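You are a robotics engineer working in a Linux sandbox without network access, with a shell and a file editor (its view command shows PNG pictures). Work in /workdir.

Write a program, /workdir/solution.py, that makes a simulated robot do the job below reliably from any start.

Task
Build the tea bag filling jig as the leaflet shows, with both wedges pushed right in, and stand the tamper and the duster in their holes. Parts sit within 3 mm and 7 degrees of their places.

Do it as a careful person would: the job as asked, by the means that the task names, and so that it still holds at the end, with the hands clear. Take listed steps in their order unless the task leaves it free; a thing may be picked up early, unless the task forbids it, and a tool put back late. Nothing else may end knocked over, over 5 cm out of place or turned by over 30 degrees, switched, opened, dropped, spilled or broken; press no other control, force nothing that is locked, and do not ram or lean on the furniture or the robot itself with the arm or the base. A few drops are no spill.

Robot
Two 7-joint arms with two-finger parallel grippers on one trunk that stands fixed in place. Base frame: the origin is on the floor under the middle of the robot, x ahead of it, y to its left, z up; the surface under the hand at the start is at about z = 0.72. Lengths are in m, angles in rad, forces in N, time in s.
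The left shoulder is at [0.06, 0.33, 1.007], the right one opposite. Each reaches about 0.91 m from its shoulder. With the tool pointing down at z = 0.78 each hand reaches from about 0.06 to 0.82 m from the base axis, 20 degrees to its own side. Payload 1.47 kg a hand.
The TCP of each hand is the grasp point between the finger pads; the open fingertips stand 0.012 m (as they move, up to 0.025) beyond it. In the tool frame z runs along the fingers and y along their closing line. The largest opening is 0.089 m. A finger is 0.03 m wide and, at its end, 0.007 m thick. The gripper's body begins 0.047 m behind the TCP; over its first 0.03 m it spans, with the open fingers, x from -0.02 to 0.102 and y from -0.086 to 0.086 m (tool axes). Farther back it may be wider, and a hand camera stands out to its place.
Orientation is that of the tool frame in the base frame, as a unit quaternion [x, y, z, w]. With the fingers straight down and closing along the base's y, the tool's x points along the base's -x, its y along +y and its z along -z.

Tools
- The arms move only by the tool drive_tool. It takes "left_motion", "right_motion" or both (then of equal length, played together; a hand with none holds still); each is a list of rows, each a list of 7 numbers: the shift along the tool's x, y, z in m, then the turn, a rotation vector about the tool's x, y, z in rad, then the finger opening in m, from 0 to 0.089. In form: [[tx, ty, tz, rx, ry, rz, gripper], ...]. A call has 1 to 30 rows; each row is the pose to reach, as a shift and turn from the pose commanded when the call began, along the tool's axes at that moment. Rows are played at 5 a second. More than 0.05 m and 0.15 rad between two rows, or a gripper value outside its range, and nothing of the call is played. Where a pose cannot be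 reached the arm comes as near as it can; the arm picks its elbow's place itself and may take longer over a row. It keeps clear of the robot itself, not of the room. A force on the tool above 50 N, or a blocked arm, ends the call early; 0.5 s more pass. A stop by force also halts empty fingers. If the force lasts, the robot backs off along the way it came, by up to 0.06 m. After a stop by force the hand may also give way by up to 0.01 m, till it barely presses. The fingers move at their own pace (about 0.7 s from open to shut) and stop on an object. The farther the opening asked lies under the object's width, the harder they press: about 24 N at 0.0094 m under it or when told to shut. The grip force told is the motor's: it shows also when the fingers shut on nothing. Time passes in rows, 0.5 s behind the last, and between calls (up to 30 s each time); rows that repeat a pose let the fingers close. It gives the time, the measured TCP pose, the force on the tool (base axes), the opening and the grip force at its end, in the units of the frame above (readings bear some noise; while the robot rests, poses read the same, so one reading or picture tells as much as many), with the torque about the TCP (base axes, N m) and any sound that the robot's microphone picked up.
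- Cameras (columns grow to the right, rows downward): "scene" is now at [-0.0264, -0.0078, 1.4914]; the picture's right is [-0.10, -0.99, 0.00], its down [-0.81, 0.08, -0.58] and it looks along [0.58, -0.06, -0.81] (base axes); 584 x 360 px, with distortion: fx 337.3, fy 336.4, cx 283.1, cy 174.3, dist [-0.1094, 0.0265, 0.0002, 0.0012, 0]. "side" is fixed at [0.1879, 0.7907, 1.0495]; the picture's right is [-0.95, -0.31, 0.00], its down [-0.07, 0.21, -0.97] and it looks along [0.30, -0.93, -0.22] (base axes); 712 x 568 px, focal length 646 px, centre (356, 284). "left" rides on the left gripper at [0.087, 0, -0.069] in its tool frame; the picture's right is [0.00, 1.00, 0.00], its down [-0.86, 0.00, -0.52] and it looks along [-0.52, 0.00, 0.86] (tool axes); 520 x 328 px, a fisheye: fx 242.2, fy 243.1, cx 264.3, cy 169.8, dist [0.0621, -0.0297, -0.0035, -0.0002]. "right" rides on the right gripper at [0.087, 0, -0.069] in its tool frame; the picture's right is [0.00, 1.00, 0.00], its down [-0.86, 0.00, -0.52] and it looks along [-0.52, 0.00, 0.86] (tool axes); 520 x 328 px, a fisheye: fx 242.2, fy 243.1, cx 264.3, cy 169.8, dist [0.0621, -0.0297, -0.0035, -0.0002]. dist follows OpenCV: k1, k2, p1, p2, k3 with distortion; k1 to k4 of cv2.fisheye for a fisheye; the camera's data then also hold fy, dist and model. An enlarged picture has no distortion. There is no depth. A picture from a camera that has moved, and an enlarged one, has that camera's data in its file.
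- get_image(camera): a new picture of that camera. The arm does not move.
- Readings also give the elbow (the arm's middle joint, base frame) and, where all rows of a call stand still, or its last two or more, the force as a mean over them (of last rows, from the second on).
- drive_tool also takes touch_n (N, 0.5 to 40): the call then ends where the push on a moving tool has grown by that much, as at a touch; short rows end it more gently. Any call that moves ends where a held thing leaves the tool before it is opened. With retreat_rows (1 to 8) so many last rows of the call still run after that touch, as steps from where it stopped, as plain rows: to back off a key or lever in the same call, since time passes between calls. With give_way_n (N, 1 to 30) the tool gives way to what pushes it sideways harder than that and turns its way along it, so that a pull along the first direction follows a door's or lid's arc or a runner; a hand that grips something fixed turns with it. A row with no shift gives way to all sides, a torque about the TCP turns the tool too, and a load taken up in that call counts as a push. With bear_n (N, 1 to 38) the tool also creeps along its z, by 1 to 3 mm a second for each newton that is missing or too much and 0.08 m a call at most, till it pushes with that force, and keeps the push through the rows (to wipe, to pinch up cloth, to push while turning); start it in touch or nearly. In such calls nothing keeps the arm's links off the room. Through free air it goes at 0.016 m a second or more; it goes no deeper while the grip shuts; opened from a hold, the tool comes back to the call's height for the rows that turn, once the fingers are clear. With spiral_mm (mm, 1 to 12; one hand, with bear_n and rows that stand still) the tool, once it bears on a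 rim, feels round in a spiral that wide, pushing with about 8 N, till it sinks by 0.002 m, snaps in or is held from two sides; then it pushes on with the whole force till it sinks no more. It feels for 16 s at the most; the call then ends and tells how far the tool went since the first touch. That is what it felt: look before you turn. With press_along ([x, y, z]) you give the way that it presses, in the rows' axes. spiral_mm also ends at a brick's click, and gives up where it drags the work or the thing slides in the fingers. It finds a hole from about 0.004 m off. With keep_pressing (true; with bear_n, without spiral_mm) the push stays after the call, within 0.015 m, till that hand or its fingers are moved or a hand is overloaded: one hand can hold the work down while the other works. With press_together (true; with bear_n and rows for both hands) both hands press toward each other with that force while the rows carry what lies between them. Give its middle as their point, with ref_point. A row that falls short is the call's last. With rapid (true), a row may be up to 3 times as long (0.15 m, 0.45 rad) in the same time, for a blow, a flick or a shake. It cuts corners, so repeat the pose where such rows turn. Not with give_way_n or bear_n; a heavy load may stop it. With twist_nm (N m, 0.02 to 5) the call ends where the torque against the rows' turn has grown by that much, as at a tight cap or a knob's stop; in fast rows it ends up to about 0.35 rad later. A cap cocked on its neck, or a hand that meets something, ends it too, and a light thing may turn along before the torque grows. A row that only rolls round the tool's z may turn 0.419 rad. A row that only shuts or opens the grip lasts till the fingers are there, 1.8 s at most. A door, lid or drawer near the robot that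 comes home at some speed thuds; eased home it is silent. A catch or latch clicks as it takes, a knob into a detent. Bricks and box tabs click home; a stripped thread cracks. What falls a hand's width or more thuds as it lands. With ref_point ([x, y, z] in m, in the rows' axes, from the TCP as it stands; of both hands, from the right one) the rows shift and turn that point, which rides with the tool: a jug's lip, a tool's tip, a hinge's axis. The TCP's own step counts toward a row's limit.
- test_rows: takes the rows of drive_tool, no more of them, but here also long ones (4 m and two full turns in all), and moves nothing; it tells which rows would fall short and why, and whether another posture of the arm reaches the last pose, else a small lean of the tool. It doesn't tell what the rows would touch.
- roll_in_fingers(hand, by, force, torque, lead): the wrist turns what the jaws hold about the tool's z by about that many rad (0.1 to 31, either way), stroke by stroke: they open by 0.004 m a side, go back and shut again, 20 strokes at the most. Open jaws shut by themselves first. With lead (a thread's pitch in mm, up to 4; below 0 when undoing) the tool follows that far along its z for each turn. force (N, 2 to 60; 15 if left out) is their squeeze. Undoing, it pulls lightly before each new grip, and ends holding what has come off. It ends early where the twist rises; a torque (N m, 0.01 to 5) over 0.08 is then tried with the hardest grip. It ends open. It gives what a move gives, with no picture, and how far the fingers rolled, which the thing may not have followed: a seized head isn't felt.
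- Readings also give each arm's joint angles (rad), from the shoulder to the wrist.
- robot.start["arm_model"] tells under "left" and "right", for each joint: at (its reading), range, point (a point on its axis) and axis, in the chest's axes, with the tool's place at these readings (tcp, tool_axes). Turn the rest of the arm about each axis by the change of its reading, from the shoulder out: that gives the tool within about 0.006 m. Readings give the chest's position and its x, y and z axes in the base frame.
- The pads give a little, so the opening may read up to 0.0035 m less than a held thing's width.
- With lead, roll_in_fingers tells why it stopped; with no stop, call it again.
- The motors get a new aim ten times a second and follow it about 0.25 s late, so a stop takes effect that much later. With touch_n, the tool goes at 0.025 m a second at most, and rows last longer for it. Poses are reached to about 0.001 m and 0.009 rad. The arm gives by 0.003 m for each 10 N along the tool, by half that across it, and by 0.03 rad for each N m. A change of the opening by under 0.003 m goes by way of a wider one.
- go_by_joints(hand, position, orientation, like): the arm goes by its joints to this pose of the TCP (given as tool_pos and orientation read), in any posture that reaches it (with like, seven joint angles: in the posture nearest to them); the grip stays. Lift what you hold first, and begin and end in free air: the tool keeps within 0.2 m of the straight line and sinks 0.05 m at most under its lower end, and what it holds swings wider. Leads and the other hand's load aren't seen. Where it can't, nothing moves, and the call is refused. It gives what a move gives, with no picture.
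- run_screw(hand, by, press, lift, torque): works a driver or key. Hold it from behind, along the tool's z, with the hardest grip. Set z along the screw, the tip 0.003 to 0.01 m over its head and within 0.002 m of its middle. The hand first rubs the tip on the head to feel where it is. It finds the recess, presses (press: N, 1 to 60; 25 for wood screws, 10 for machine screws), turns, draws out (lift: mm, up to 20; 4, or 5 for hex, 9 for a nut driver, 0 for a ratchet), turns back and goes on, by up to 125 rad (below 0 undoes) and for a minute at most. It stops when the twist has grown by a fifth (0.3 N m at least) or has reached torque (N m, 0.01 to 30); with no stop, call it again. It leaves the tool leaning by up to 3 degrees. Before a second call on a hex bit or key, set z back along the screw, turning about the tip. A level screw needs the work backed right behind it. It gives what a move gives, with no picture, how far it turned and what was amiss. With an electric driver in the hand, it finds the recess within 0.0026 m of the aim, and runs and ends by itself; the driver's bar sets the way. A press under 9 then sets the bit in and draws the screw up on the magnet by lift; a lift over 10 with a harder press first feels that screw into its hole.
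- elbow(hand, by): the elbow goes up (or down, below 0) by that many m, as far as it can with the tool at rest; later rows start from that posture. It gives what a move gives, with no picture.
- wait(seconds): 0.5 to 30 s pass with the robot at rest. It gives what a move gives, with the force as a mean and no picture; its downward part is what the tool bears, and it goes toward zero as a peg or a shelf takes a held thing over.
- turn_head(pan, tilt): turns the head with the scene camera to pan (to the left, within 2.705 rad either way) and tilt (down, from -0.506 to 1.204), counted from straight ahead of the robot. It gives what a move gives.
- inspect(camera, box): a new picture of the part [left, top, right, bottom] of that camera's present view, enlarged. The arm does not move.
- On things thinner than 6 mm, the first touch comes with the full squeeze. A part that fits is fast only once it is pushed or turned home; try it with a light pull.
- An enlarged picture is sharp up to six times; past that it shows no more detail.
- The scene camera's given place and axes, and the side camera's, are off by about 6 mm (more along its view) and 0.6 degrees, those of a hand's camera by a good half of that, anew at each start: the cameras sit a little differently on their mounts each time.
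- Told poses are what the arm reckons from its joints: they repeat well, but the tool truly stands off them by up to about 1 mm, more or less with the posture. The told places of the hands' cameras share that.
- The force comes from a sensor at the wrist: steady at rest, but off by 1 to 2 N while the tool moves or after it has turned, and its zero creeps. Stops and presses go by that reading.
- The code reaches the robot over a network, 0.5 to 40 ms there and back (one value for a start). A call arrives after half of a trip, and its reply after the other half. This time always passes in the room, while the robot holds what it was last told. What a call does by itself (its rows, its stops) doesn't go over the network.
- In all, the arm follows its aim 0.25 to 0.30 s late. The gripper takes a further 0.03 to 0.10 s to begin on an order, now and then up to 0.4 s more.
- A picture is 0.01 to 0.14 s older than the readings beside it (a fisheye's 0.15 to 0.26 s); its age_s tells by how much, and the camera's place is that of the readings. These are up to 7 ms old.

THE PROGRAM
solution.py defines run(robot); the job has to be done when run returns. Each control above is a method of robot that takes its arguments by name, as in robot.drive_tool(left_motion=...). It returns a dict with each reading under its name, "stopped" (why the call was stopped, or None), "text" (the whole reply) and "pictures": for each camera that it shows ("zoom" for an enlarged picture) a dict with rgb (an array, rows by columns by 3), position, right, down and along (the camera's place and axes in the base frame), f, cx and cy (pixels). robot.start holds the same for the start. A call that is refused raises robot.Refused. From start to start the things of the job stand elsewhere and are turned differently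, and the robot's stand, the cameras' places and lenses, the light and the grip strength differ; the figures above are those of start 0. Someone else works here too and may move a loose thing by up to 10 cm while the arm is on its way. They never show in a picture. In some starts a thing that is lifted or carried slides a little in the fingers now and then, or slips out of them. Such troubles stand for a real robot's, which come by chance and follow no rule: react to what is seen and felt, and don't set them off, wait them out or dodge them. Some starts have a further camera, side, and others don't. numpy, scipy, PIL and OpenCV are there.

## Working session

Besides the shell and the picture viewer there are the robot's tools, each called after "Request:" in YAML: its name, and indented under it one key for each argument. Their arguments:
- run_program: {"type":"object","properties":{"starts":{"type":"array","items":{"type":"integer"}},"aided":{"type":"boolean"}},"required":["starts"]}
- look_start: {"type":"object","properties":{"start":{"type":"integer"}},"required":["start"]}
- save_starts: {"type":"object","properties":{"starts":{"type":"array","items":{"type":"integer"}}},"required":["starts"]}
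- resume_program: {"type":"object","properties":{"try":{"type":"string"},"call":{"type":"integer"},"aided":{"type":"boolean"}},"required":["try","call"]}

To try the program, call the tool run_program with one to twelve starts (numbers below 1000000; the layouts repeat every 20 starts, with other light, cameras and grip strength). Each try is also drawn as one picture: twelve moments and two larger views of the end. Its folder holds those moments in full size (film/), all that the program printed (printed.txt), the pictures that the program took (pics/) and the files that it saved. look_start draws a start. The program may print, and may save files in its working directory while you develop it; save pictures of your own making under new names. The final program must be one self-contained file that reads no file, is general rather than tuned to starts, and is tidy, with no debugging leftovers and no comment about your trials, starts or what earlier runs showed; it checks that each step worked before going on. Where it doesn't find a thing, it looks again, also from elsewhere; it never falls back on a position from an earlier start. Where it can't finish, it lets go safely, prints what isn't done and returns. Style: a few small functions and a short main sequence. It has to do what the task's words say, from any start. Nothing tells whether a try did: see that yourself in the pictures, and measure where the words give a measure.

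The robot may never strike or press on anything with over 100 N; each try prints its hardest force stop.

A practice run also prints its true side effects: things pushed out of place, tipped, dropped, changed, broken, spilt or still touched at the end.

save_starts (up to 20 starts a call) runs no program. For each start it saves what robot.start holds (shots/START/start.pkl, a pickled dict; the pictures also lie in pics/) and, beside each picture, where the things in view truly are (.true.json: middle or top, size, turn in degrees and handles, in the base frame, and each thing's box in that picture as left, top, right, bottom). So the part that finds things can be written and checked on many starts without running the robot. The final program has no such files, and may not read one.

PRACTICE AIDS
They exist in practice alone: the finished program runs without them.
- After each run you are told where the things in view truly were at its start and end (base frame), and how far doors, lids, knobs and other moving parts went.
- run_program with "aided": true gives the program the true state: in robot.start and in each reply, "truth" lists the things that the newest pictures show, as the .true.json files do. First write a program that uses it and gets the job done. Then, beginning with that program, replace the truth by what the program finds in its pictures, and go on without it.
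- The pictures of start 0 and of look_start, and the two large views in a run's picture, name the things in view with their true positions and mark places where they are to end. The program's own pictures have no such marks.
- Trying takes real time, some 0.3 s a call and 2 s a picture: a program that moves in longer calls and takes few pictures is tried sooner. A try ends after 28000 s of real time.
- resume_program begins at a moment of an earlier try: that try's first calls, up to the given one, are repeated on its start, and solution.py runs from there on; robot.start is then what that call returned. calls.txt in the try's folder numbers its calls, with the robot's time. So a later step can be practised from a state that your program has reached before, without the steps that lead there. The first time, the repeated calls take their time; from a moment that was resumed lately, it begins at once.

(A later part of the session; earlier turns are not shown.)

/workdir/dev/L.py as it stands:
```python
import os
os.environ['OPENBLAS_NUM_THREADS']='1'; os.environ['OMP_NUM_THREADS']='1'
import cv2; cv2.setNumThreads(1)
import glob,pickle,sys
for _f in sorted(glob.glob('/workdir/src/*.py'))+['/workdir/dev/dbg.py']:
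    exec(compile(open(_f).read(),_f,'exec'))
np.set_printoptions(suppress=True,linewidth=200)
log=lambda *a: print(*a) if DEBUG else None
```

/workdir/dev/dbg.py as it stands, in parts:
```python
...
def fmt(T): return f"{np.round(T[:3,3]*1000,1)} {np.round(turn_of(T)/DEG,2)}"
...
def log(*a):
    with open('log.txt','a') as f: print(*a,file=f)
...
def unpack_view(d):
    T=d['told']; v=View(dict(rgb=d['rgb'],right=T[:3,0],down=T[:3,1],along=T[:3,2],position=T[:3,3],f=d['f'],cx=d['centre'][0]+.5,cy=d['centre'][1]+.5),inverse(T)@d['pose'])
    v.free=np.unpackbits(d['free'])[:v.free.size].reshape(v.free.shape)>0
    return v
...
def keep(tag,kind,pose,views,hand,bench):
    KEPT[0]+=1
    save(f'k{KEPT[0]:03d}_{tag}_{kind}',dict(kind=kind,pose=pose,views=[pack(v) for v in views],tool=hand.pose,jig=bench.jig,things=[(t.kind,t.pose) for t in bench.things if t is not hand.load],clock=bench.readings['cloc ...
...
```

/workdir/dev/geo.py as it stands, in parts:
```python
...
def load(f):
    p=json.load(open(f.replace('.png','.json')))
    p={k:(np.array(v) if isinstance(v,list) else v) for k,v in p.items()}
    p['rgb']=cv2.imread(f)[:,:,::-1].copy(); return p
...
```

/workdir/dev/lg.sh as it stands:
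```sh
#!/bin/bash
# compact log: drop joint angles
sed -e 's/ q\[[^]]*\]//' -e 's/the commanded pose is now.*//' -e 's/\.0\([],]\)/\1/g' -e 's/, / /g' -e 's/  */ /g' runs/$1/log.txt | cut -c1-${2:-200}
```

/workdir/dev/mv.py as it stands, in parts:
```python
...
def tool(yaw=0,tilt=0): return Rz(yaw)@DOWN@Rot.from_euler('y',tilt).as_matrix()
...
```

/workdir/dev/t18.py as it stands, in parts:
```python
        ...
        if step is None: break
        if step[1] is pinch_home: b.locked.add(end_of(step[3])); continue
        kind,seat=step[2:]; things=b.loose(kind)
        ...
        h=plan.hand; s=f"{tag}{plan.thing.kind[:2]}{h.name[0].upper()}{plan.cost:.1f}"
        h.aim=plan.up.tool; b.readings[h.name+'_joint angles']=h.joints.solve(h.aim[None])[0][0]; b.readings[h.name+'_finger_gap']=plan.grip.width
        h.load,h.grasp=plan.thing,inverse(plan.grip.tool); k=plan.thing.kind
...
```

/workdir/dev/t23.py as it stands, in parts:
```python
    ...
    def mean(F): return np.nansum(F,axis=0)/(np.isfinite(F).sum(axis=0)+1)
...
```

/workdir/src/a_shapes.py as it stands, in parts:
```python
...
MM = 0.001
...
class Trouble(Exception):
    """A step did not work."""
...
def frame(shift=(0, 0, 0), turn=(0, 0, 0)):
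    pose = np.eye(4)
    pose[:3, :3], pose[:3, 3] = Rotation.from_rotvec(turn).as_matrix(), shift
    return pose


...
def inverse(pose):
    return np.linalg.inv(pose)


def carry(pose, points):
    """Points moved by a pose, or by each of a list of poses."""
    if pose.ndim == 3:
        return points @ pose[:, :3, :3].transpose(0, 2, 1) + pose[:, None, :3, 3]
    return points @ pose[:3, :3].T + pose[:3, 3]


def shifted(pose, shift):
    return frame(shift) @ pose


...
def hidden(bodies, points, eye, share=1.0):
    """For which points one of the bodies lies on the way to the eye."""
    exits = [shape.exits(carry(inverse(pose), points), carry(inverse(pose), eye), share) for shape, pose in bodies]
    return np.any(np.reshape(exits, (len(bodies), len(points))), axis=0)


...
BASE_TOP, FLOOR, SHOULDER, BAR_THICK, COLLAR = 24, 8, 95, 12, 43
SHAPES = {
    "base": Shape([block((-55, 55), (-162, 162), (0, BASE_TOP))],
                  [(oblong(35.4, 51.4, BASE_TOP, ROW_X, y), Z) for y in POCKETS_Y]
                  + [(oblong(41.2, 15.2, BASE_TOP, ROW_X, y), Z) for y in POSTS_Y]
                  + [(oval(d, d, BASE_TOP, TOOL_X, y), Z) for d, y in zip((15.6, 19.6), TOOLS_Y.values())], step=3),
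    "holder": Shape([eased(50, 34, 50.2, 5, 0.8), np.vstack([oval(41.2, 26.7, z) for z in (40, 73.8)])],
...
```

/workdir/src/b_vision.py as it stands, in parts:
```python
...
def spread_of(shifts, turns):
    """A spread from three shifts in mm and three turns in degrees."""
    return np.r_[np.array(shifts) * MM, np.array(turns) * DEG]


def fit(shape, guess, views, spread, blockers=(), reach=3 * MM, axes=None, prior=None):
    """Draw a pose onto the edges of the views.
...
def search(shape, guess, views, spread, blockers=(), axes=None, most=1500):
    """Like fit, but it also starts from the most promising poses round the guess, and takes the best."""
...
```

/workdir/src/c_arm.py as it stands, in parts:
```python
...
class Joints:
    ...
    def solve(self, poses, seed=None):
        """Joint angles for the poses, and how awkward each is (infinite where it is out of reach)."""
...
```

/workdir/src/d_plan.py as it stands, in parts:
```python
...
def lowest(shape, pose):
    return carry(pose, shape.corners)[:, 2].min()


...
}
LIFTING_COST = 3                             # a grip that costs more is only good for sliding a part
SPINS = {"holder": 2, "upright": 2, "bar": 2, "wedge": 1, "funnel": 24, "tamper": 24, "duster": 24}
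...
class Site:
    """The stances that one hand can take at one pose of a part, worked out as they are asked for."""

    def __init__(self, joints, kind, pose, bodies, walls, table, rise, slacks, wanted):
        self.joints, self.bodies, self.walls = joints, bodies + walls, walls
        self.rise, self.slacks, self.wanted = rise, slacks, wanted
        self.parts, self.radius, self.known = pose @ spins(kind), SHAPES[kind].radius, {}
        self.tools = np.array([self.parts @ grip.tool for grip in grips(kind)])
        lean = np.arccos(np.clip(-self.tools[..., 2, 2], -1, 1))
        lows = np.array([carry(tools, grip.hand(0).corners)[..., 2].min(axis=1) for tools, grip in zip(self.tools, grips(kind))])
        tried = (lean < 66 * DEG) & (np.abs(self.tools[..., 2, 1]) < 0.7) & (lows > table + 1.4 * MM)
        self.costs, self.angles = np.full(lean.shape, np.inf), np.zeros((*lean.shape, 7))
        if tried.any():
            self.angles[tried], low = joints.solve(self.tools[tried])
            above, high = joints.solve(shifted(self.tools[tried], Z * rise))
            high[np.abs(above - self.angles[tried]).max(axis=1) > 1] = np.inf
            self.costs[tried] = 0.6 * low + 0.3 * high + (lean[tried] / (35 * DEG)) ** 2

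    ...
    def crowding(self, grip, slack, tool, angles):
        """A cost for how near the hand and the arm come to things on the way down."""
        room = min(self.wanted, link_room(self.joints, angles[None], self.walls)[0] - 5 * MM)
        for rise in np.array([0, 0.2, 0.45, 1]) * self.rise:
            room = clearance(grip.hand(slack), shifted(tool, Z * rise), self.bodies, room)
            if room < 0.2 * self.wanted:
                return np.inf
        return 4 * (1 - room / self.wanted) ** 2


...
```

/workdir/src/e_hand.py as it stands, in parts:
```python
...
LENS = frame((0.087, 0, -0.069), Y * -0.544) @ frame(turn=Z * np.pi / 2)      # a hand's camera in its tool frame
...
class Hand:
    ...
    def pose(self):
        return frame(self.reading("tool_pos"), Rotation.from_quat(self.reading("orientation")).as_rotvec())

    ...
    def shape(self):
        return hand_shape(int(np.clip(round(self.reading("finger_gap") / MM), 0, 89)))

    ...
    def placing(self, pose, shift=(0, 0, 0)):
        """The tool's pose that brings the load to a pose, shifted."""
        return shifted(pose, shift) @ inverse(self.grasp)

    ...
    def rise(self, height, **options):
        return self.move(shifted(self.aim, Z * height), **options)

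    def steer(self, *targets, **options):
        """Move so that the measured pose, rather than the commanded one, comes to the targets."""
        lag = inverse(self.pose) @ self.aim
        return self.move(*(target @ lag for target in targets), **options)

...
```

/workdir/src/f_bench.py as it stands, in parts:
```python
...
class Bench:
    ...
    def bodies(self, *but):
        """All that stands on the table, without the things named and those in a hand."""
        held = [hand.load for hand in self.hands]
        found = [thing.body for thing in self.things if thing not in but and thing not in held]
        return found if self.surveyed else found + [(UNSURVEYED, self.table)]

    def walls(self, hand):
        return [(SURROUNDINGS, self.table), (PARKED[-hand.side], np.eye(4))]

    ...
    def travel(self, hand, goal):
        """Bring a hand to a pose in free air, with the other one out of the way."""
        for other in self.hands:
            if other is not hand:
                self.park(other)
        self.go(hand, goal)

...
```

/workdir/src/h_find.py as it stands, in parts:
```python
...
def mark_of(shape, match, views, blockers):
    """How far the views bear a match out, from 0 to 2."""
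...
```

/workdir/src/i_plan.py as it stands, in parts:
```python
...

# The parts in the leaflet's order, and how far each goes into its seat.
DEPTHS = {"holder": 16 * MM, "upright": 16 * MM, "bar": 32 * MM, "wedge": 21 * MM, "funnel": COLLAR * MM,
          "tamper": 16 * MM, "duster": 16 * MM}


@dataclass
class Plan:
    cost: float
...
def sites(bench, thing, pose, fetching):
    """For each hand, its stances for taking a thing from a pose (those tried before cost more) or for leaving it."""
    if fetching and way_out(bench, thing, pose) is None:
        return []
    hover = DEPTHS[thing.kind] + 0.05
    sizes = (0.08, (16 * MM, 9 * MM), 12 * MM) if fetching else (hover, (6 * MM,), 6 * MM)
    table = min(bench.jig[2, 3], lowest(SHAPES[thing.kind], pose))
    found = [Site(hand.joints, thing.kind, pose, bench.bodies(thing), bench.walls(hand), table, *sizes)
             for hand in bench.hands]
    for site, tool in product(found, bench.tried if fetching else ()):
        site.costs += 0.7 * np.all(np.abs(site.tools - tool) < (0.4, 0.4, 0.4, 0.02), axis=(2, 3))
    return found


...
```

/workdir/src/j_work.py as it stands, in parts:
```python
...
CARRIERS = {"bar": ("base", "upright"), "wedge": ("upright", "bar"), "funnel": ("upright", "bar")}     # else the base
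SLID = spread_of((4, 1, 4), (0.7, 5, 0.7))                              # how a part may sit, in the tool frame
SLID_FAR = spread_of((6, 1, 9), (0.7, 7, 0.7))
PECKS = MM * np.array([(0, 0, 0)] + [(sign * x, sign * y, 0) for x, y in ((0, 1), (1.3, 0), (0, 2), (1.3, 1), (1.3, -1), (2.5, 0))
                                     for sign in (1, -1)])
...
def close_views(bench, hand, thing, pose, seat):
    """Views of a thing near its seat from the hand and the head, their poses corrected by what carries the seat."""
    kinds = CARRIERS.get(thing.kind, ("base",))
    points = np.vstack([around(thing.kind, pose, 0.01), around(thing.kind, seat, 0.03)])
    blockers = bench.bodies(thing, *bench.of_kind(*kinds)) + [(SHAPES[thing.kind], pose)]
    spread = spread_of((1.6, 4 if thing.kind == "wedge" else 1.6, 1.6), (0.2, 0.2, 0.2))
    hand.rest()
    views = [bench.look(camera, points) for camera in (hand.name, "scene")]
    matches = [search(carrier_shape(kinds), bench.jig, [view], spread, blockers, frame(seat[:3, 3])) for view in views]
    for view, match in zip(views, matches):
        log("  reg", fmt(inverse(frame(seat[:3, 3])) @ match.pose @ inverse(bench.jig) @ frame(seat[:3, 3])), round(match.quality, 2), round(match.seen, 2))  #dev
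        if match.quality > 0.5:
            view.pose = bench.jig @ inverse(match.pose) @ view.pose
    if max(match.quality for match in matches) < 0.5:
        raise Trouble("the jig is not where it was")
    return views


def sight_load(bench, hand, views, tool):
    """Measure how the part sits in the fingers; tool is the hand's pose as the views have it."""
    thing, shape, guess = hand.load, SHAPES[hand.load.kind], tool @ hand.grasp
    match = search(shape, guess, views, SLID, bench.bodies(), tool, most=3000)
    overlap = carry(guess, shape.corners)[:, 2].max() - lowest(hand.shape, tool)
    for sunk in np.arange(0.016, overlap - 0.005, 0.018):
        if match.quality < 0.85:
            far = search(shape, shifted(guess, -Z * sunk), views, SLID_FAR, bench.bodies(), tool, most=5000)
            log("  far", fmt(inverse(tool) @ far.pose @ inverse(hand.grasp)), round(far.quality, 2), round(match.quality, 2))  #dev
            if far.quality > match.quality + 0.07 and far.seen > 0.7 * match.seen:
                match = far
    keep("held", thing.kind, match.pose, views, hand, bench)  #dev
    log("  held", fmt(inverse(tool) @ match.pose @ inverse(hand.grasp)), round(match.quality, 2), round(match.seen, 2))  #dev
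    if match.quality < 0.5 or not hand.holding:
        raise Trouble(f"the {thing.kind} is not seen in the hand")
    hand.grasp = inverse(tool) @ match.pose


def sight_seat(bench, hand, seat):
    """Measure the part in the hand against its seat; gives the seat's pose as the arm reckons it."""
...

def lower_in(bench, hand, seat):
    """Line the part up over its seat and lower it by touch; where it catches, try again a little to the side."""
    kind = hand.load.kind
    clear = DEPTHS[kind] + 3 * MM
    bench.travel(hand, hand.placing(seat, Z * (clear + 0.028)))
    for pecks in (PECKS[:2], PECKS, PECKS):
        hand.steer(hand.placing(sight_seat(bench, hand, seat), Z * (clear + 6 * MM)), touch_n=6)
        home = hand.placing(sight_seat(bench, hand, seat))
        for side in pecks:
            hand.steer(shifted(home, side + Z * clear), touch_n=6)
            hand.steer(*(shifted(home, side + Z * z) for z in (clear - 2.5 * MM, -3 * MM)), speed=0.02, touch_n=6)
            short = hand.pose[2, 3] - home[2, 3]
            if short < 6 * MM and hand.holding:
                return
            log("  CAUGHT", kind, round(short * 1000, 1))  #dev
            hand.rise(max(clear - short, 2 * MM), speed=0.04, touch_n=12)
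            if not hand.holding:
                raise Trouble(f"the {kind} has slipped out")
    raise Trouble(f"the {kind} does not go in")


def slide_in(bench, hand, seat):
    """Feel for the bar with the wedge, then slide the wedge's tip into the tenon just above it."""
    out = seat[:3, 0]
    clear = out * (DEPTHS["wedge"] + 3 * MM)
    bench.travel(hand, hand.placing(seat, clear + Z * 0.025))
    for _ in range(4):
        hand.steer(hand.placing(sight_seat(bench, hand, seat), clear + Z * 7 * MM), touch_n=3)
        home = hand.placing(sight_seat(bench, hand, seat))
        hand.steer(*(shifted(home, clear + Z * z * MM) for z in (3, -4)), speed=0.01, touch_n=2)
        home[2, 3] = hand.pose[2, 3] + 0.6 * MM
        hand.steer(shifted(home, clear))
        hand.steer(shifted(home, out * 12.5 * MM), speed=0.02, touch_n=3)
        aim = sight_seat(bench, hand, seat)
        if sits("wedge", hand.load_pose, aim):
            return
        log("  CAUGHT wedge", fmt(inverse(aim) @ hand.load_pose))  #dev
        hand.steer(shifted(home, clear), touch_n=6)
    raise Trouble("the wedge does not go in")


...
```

```bash
cd /workdir; cat > dev/ed.py <<'E'
def sub(p,a,b):
    p='/workdir/src/'+p; s=open(p).read(); assert s.count(a)==1,(p,s.count(a),a); open(p,'w').write(s.replace(a,b))
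def between(p,a,b,new):
    p='/workdir/src/'+p; s=open(p).read(); i=s.index(a); j=s.index(b,i) if b else len(s); open(p,'w').write(s[:i]+new+s[j:])
E
python - <<'E'
exec(open('/workdir/dev/ed.py').read())
between('j_work.py','SLID = spread_of','PECKS =','''HELD = spread_of((1.2, 1, 1.2), (0.5, 1, 0.5))                          # how a part may sit, in the tool frame
SLID, SLID_FAR = spread_of((4, 1, 4), (0.7, 5, 0.7)), spread_of((6, 1, 9), (0.7, 7, 0.7))
''')
between('j_work.py','    match = search(shape, guess, views, SLID,','    keep("held"','''    match = search(shape, guess, views, HELD, bench.bodies(), tool, most=300)
    overlap = carry(guess, shape.corners)[:, 2].max() - lowest(hand.shape, tool)
    for sunk in (0, *np.arange(0.016, overlap - 0.005, 0.018)):
        if match.quality < 0.88:
            slid = search(shape, shifted(guess, -Z * sunk), views, SLID_FAR if sunk else SLID, bench.bodies(), tool, 4000)
            if slid.quality > match.quality + 0.09 and slid.seen > 0.7 * match.seen:
                log("  slid", fmt(inverse(tool) @ slid.pose @ inverse(hand.grasp)), round(slid.quality, 2), round(match.quality, 2))  #dev
                match = slid
''')
between('j_work.py','        if match.quality > 0.5:\n            view.pose','    return views','''        if match.quality > 0.5 and match.seen > 0.05:
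            view.pose = bench.jig @ inverse(match.pose) @ view.pose
    if max((match.quality for match in matches if match.seen > 0.05), default=1) < 0.5:
        raise Trouble("the jig is not where it was")
''')
between('j_work.py','def lower_in','def slide_in','''def feel_down(hand, home, clear):
    """Lower the part into its seat, slowly through the mouth, and tell whether it met the floor there."""
    hand.steer(shifted(home, Z * clear), touch_n=6)
    caught = hand.steer(shifted(home, Z * (clear - 8 * MM)), speed=0.008, touch_n=6)
    landed = not caught and hand.steer(shifted(home, -Z * 8 * MM), speed=0.015, touch_n=6)
    return bool(landed) and hand.pose[2, 3] - home[2, 3] < 6 * MM


def lower_in(bench, hand, seat):
    """Line the part up over its seat and lower it by touch; where it catches, try again a little to the side."""
    kind = hand.load.kind
    clear = DEPTHS[kind] + 3 * MM
    bench.travel(hand, hand.placing(seat, Z * (clear + 0.028)))
    for pecks in (PECKS[:2], PECKS[:7], PECKS):
        hand.steer(hand.placing(sight_seat(bench, hand, seat), Z * (clear + 6 * MM)), touch_n=6)
        home = hand.placing(sight_seat(bench, hand, seat))
        for side in pecks:
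            if feel_down(hand, shifted(home, side), clear) and hand.holding:
                return
            short = hand.pose[2, 3] - home[2, 3]
            log("  CAUGHT", kind, round(short * 1000, 1))  #dev
            hand.rise(max(clear - short, 2 * MM), speed=0.04, touch_n=12)
            if not hand.holding:
                raise Trouble(f"the {kind} has slipped out")
            if short < 0:
                break
    raise Trouble(f"the {kind} does not go in")


''')
between('d_plan.py','    def __init__(self, joints, kind, pose','        self.parts, self.radius','''    def __init__(self, joints, kind, pose, bodies, walls, table, fetching):
        self.joints, self.bodies, self.walls = joints, bodies + walls, walls
        hover = DEPTHS[kind] + 0.01
        self.rise, self.slacks, self.wanted = (0.08, (0.016, 0.009), 0.012) if fetching else (hover + 0.04, (0.006,), 0.006)
        self.eye_height = 0.07 if fetching else hover
        dots = carry(shifted(pose, Z * hover * (not fetching)), SHAPES[kind].dots)
        self.watched = dots[np.argsort(dots[:, 2])[::1 + len(dots) // 16]]
''')
sub('d_plan.py','''            above, high = joints.solve(shifted(self.tools[tried], Z * rise))''','''            above, high = joints.solve(shifted(self.tools[tried], Z * self.rise))''')
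sub('d_plan.py','''        """A cost for how near the hand and the arm come to things on the way down."""''','''        """A cost for how near the hand and the arm come to things on the way down, and for what these hide."""''')
sub('d_plan.py','''        return 4 * (1 - room / self.wanted) ** 2
''','''        eye = (tool @ LENS)[:3, 3] + Z * self.eye_height
        near = [(shape, pose) for shape, pose in self.bodies
                if np.linalg.norm(carry(pose, shape.middle) - self.watched[-1]) < shape.radius + 0.1]
        return 4 * (1 - room / self.wanted) ** 2 + 4 * hidden(near, self.watched, eye).mean() ** 2
''')
between('i_plan.py','    hover = DEPTHS[thing.kind] + 0.05','    for site, tool in','''    table = min(bench.jig[2, 3], lowest(SHAPES[thing.kind], pose))
    found = [Site(hand.joints, thing.kind, pose, bench.bodies(thing), bench.walls(hand), table, fetching)
             for hand in bench.hands]
''')
between('i_plan.py',"# The parts in the leaflet's order","@dataclass\nclass Plan","")
sub('d_plan.py','''LIFTING_COST = 3 ''','''# The parts in the leaflet's order, and how far each goes into its seat.
DEPTHS = {"holder": 16 * MM, "upright": 16 * MM, "bar": 32 * MM, "wedge": 21 * MM, "funnel": COLLAR * MM,
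          "tamper": 16 * MM, "duster": 16 * MM}
LIFTING_COST = 3 ''')
E
sed -n 30,45p dev/t18.py; sed -i 's/if step\[1\] is pinch_home: b.locked.add(end_of(step\[3\])); continue/if step[1] is not bring: continue/' dev/t18.py
```

```text
                A,B=b.lifts(h,h.aim,h.reading('joint angles')),b.lifts(h,goal); print(s,'lifts',len(A),len(B),np.round(h.aim[:3,3],2),np.round(goal[:3,3],2))
                if A and B:
                  for a,c in ((A[0],B[0]),(A[-1],B[-1])):
                    path=np.linspace(a[1],c[1],11); P=h.joints.forward(path)[0]; t,w=b.room(h,P,path)
                    print('   ',np.round(a[1],2),np.round(c[1],2),'\n     t',np.round(t*1000).astype(int),'w',np.round(w*1000).astype(int),'l',np.round(link_room(h.joints,path,b.walls(h))*1000).astype(int))
        h.load=None; plan.thing.pose=plan.down.part; out.append(s)
    print(i,*out,f'{time.time()-t0:.0f}s',flush=True)
```

```bash
cd /workdir; python - <<'E'
p='dev/t18.py'; s=open(p).read()
s=s.replace('''        h.aim=plan.up.tool;''','''        if kind in('tamper','duster'): s+=f"@{np.degrees(np.arctan2(*plan.down.tool[1::-1,0])):.0f}/{np.degrees(np.arccos(-plan.down.tool[2,2])):.0f}"
        h.aim=plan.up.tool;''')
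open(p,'w').write(s)
E
(timeout 570 python dev/t18.py 0 1 2 3 4 5 6 7 8 9 > /tmp/a.txt 2>&1 &); timeout 570 python dev/t18.py 10 11 12 13 14 15 16 17 18 19; sleep 10; cat /tmp/a.txt
```

```text
10 hoR0.0 hoR0.1 hoR0.4v^0.16 hoR2.2 upR0.2 upR1.3 baR0.8 WAY(2s)weL2.0 weR1.8 weL3.0 fuL0.9v^0.28 fuL0.3 fuL0.2 fuL0.1 taR0.4@180/0 duR0.6@165/10 30s
11 hoR0.2 hoR0.2 hoR0.6 hoR1.1 upR0.1 upR1.8v^0.24 baR0.2 weR2.0 weL1.8 fuR1.2v^0.37 fuR1.3 fuL0.6v^0.24 fuL2.0 taR0.5@165/10 duR0.7@165/10 25s
12 hoR0.2 hoR0.3 hoR0.8 WAY(4s)hoR0.9 hoR0.1 upR0.2 upR0.2 baR0.2 weR1.9 weL3.9 fuR0.7 fuL0.3 fuL0.1 fuL0.0 taR0.4@180/0 duR0.7@165/10 28s
13 hoR0.1 hoR0.2 hoR0.4 hoR0.4 upR0.1 upR0.4 baR0.2 weR2.5 weL1.8 fuR0.5 fuL0.5v^0.24 fuL0.2 fuL0.2 taR0.4@-180/0 duR0.7@165/10 20s
14 hoR0.6 hoR0.3 hoR0.7 WAY(5s)hoR2.4 hoR0.7v^0.16 upR0.1 upR1.4 baR3.2 WAY(10s)weL1.9 weR1.8 WAY(8s)fuL0.0 weL2.4 fuR0.3 fuL0.3 fuL0.2 fuL0.1 taR0.4@-180/0 duR0.6@165/10 45s
15 hoR0.1 hoR0.1 hoR0.2 hoR4.2 upR0.4 upR0.8 baL0.1 WAY(2s)weL2.3 weR1.8 weL1.7 fuL0.3v^0.26 fuL0.1 fuL0.1 fuL0.2 taR0.4@-180/0 duR0.6@165/10 29s
16 hoR0.4 hoR0.5 hoR0.5 WAY(3s)hoR1.7 hoR0.0 upR0.0 upR0.6 baR0.9 weR1.6 weL6.8 fuR0.3 fuR0.4 fuL1.0v^0.25 fuL0.6 taR0.5@165/10 duR0.7@165/10 24s
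17 hoR0.4 hoR0.7 hoR1.1 hoR0.9 upR0.2 upR0.6 WAY(8s)baL7.5 baR1.0 weR1.8 weL1.6 fuR0.1 fuR0.4 fuL0.8 fuL0.3 taR0.5@165/10 duR0.6@165/10 33s
18 hoR0.2 hoR0.3 hoR0.6 hoR1.4 upR0.4 upR0.5 baR0.2 weR2.0 weL1.9 fuL0.6v^0.24 fuL0.3 fuL0.2 fuL0.2 taR0.4@180/0 duR0.7@165/10 27s
19 hoR0.1 hoR0.0 hoR0.5v^0.24 hoR1.5 upR0.1 upR0.7 baR0.1 WAY(3s)weL2.8 weR1.5 weL1.7 fuR0.6 fuR1.2 fuL0.9 fuL1.9 taR0.5@165/10 duR0.6@165/10 33s
0 hoR0.3 hoR0.0 hoR0.4 hoR0.1 upR0.4 upR0.5 baR0.2 weR1.7 WAY(3s)weL4.6 weL1.9 fuR0.6v^0.32 fuR0.6 fuL0.3v^0.24 fuL0.1 taR0.5@180/0 duR0.7@165/10 30s
1 hoR0.0 hoR0.1 hoR0.2 hoR0.6 upR0.2 upR0.3 baR1.1 weR2.3 weL1.8 fuR0.3 fuR0.4 fuL0.2v^0.25 fuL1.0 taR0.5@165/10 duR0.7@165/10 25s
2 hoR0.2 hoR0.8 hoR2.1 hoR4.7 upR0.8 upR0.8 WAY(8s)fuR1.7v^0.18 WAY(8s)baL7.2 baL0.5 WAY(2s)weL2.1 weR1.7 weL1.7 fuR0.0 fuL0.1 fuL0.0 fuL0.1 taR0.4@-180/0 duR0.7@165/10 43s
3 hoR0.2 hoR0.4 hoR0.4 hoR3.8 upR0.3 upR0.5 baR2.7 weR2.0 weL1.8 fuR0.4 fuR0.8 fuL0.3 fuL0.0 taR0.5@165/10 duR0.7@165/10 25s
4 hoR0.4 hoR0.3 hoR0.4 hoR0.7 upR0.6 upR0.3 baR0.5 weR2.9 weL4.8 fuR0.3 fuR0.5 fuL0.5 fuL0.2 taR0.5@165/10 duR0.7@165/10 19s
5 hoR0.1 hoR0.2 hoR0.3 hoR1.5 upR0.1 upR0.5 baR2.6 weR3.3 weL1.5 fuR0.7 fuL1.1 fuL0.9 fuL0.4 taR0.6@165/10 duR0.6@165/10 22s
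6 hoR0.1 hoR0.1 hoR0.4 hoR2.7v^0.27 upR0.3 upR1.5 baR1.4 weR2.2 weL1.6 fuR0.3 fuL0.4 fuL0.2 fuL0.1 taR0.4@180/0 duR0.6@165/10 21s
7 hoR0.1 hoR0.3 hoR0.5 hoR2.5 upR0.5 upR0.9v^0.22 WAY(9s)baR7.0 baR0.1 weR3.7 weL2.1 fuL0.4v^0.28 fuL0.1 fuL0.0 fuL0.1 taR0.4@180/0 duR0.6@180/0 36s
8 hoR0.2 hoR0.2 hoR0.4 hoR0.1 upR0.2 upR1.6v^0.38 baR1.1 WAY(2s)weL2.9 weR1.7 WAY(2s)weR2.7 weR1.7 fuR0.3 fuR0.5 fuL0.3 fuL0.0 taR0.5@-180/0 duR0.7@165/10 30s
9 hoR0.0 hoR0.0 hoR0.7 WAY(4s)hoR1.3 hoR0.4 upR0.4 upR0.5 baR1.9 weR2.3v^0.28 WAY(2s)weR3.5 weL3.1 fuR0.0 fuR0.4 fuL1.9 fuL1.2 taR0.5@165/10 duR0.7@165/10 27s
```

```bash
cd /workdir; cat > dev/t35.py <<'E'
exec(open('/workdir/dev/L.py').read())
ROLLS=[frame(Z*9*MM,X*k*np.pi/2)@frame(-Z*9*MM) for k in range(4)]
sh=SHAPES['wedge']
for f in sys.argv[1:]:
    d=pickle.load(open(f,'rb')); vs=[unpack_view(v) for v in d['views']]; things=d['things']
    if not things: things=pickle.load(open(sorted(glob.glob(os.path.dirname(f)+'/s*_*.pkl'))[0],'rb'))['things']
    for k,p in things:
        if k!='wedge' or p[2,3]>0.76: continue
        bl=[(SHAPES[a],b) for a,b in things if b is not p]
        ms=[fit(sh,p@r,vs,spread_of((3,3,1),(2,2,10)),bl,3*MM) for r in ROLLS]
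        print(f[5:],[round(mark_of(sh,m,vs,bl),2) for m in ms])
E
python dev/t35.py $(ls runs/021_start31/v*.pkl | sed -n '3,5p') $(for s in 20 25 30 32 33 35 38; do ls runs/021_start$s/v*.pkl | head -1; done); dev/lg.sh 021_start30 170 | awk '/SETBACK/{print p3; print p2; print p1; print; f=1} /adopt/&&f{print} /^PLAN/{f=0; pl=$0} /SETBACK/{print "   was:",pl} {p3=p2;p2=p1;p1=$0}'
```

```text
021_start31/v293.pkl [np.float64(0.04), np.float64(0.05), np.float64(0.04), np.float64(0.05)]
021_start31/v293.pkl [np.float64(1.28), np.float64(1.21), np.float64(1.16), np.float64(1.38)]
021_start31/v371.pkl [np.float64(1.28), np.float64(1.17), np.float64(1.11), np.float64(1.36)]
021_start31/v403.pkl [np.float64(1.29), np.float64(1.15), np.float64(1.13), np.float64(1.34)]
021_start20/v042.pkl [np.float64(1.67), np.float64(1.24), np.float64(1.18), np.float64(1.26)]
021_start20/v042.pkl [np.float64(1.67), np.float64(1.27), np.float64(1.16), np.float64(1.07)]
021_start25/v039.pkl [np.float64(1.62), np.float64(1.1), np.float64(1.15), np.float64(1.3)]
021_start25/v039.pkl [np.float64(1.39), np.float64(0.92), np.float64(1.0), np.float64(1.01)]
021_start30/v042.pkl [np.float64(1.63), np.float64(1.13), np.float64(1.13), np.float64(1.38)]
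021_start30/v042.pkl [np.float64(1.33), np.float64(0.85), np.float64(0.94), np.float64(1.14)]
021_start32/v042.pkl [np.float64(1.64), np.float64(1.16), np.float64(1.18), np.float64(1.26)]
021_start32/v042.pkl [np.float64(1.62), np.float64(1.2), np.float64(1.19), np.float64(1.16)]
021_start33/v042.pkl [np.float64(1.67), np.float64(1.24), np.float64(1.11), np.float64(1.12)]
021_start33/v042.pkl [np.float64(1.49), np.float64(1.13), np.float64(1.08), np.float64(0.98)]
021_start35/v046.pkl [np.float64(1.61), np.float64(1.29), np.float64(1.13), np.float64(1.15)]
021_start35/v046.pkl [np.float64(1.46), np.float64(1.2), np.float64(1.1), np.float64(0.94)]
021_start38/v044.pkl [np.float64(1.73), np.float64(1.31), np.float64(1.23), np.float64(1.25)]
021_start38/v044.pkl [np.float64(1.62), np.float64(1.15), np.float64(1.14), np.float64(1.11)]
 #252 397s l drive [-0 0 40 0 -0 -0 34] -> [514.3 379.8 817.9] F[0.1 -0.3 -0.4] g33.9 
pick wedge left moved [-2. -1. -1.1] [ 0.04 0.14 -1.28] 0.81 0.88
 #255 402s l drive [-1.6 0.9 71.4 -1.2 -1.6 24.5 34] {'touch_n': 5} -> [513.8 380.1 748.3] F[-0.1 0.2 0.7] g33.9 stopped in row 3 (left hand): the force on the tool chang
SETBACK the fingers met something on the way to the wedge
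   was: PLAN wedge wedge left 4.57 [-1.421e+02 4.069e+02 -1.000e-01] [ 0.000e+00 -1.000e-02 -3.737e+01] [ 20. 145.5 115. ] [ 0. 0. 90.]
 #409 644s l drive [0 0 0 0 0 0 40] -> [550.9 253.8 800.2] F[0.1 -0.2 -0.1] g52.0 
 #410 646s l drive [25.5 1.2 -137.7 0 -0 0 40] -> [550.3 254.3 939.6] F[-0.2 0 -0.2] g40.0 
 #411 647s l go_by -> [551.4 254.4 940.2] F[0.7 0 0.4] g40.0 stopped (left hand): the held thing left the tool; 
SETBACK the left hand was stopped on its way (stopped (left hand): the held thing left the tool; 
   was: PLAN funnel funnel left 0.23 [-86. 264.7 -0.7] [ 0.45 0.81 120.71] [20. 31. 72.] [ 0. 0. 105.]
 adopt funnel 1.38 10 [-90.7 259.9 -0.5] [-0.05 0.11 0.31]
```

```bash
cd /workdir; ls; wc -l src/*.py; cat dev/build.sh; cat dev/L.py; cat dev/ed.py; ps aux | head -20
```

```text
data
dev
pics
runs
shots
solution.py
src
src_old1
src_old2
src_old3
src_old4
start0
v
  255 src/a_shapes.py
  219 src/b_vision.py
   63 src/c_arm.py
  233 src/d_plan.py
   84 src/e_hand.py
  143 src/f_bench.py
   90 src/g_survey.py
  243 src/h_find.py
  126 src/i_plan.py
  249 src/j_work.py
   65 src/k_main.py
 1770 total
#!/bin/bash
cd /workdir
if [ $# -eq 0 ]; then cat src/*.py | grep -v '#dev$' > solution.py; else cat src/*.py > solution.py; fi
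for f in "$@"; do cat dev/$f.py >> solution.py; done
python -c "import ast;ast.parse(open('solution.py').read())"; wc -l solution.py
import os
os.environ['OPENBLAS_NUM_THREADS']='1'; os.environ['OMP_NUM_THREADS']='1'
import cv2; cv2.setNumThreads(1)
import glob,pickle,sys
for _f in sorted(glob.glob('/workdir/src/*.py'))+['/workdir/dev/dbg.py']:
    exec(compile(open(_f).read(),_f,'exec'))
np.set_printoptions(suppress=True,linewidth=200)
log=lambda *a: print(*a) if DEBUG else None
def sub(p,a,b):
    p='/workdir/src/'+p; s=open(p).read(); assert s.count(a)==1,(p,s.count(a),a); open(p,'w').write(s.replace(a,b))
def between(p,a,b,new):
    p='/workdir/src/'+p; s=open(p).read(); i=s.index(a); j=s.index(b,i) if b else len(s); open(p,'w').write(s[:i]+new+s[j:])
USER       PID %CPU %MEM    VSZ   RSS TTY      STAT START   TIME COMMAND
root         1  0.4  0.3  66220 13544 ?        S<Ll 06:01   2:18 /process_api --firecracker-init --addr 0.0.0.0:2024 --max-ws-buffer-size 32768 --block-local-connections --log-vsock-port 5002 --control-vsock-port 5001 --listen-vsock-port 2024 --tcp-readiness-only --auth-required
root         2  0.0  0.0      0     0 ?        S    06:01   0:00 [kthreadd]
root         3  0.0  0.0      0     0 ?        S    06:01   0:00 [pool_workqueue_release]
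root         4  0.0  0.0      0     0 ?        I<   06:01   0:00 [kworker/R-rcu_gp]
root         5  0.0  0.0      0     0 ?        I<   06:01   0:00 [kworker/R-sync_wq]
root         6  0.0  0.0      0     0 ?        I<   06:01   0:00 [kworker/R-kvfree_rcu_reclaim]
root         7  0.0  0.0      0     0 ?        I<   06:01   0:00 [kworker/R-slub_flushwq]
root         8  0.0  0.0      0     0 ?        I<   06:01   0:00 [kworker/R-netns]
root        10  0.0  0.0      0     0 ?        I<   06:01   0:00 [kworker/0:0H-kblockd]
root        13  0.0  0.0      0     0 ?        I<   06:01   0:00 [kworker/R-mm_percpu_wq]
root        14  0.0  0.0      0     0 ?        S    06:01   0:00 [ksoftirqd/0]
root        15  0.0  0.0      0     0 ?        I    06:01   0:02 [rcu_preempt]
root        16  0.0  0.0      0     0 ?        S    06:01   0:00 [rcu_exp_par_gp_kthread_worker/0]
root        17  0.0  0.0      0     0 ?        S    06:01   0:00 [rcu_exp_gp_kthread_worker]
root        18  0.0  0.0      0     0 ?        S    06:01   0:00 [migration/0]
root        19  0.0  0.0      0     0 ?        I<   06:01   0:00 [kworker/R-vmap_drain]
root        20  0.0  0.0      0     0 ?        I<   06:01   0:00 [kworker/R-vmap_drain_helpers]
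root        21  0.0  0.0      0     0 ?        S    06:01   0:00 [cpuhp/0]
root        22  0.0  0.0      0     0 ?        S    06:01   0:00 [cpuhp/1]
```

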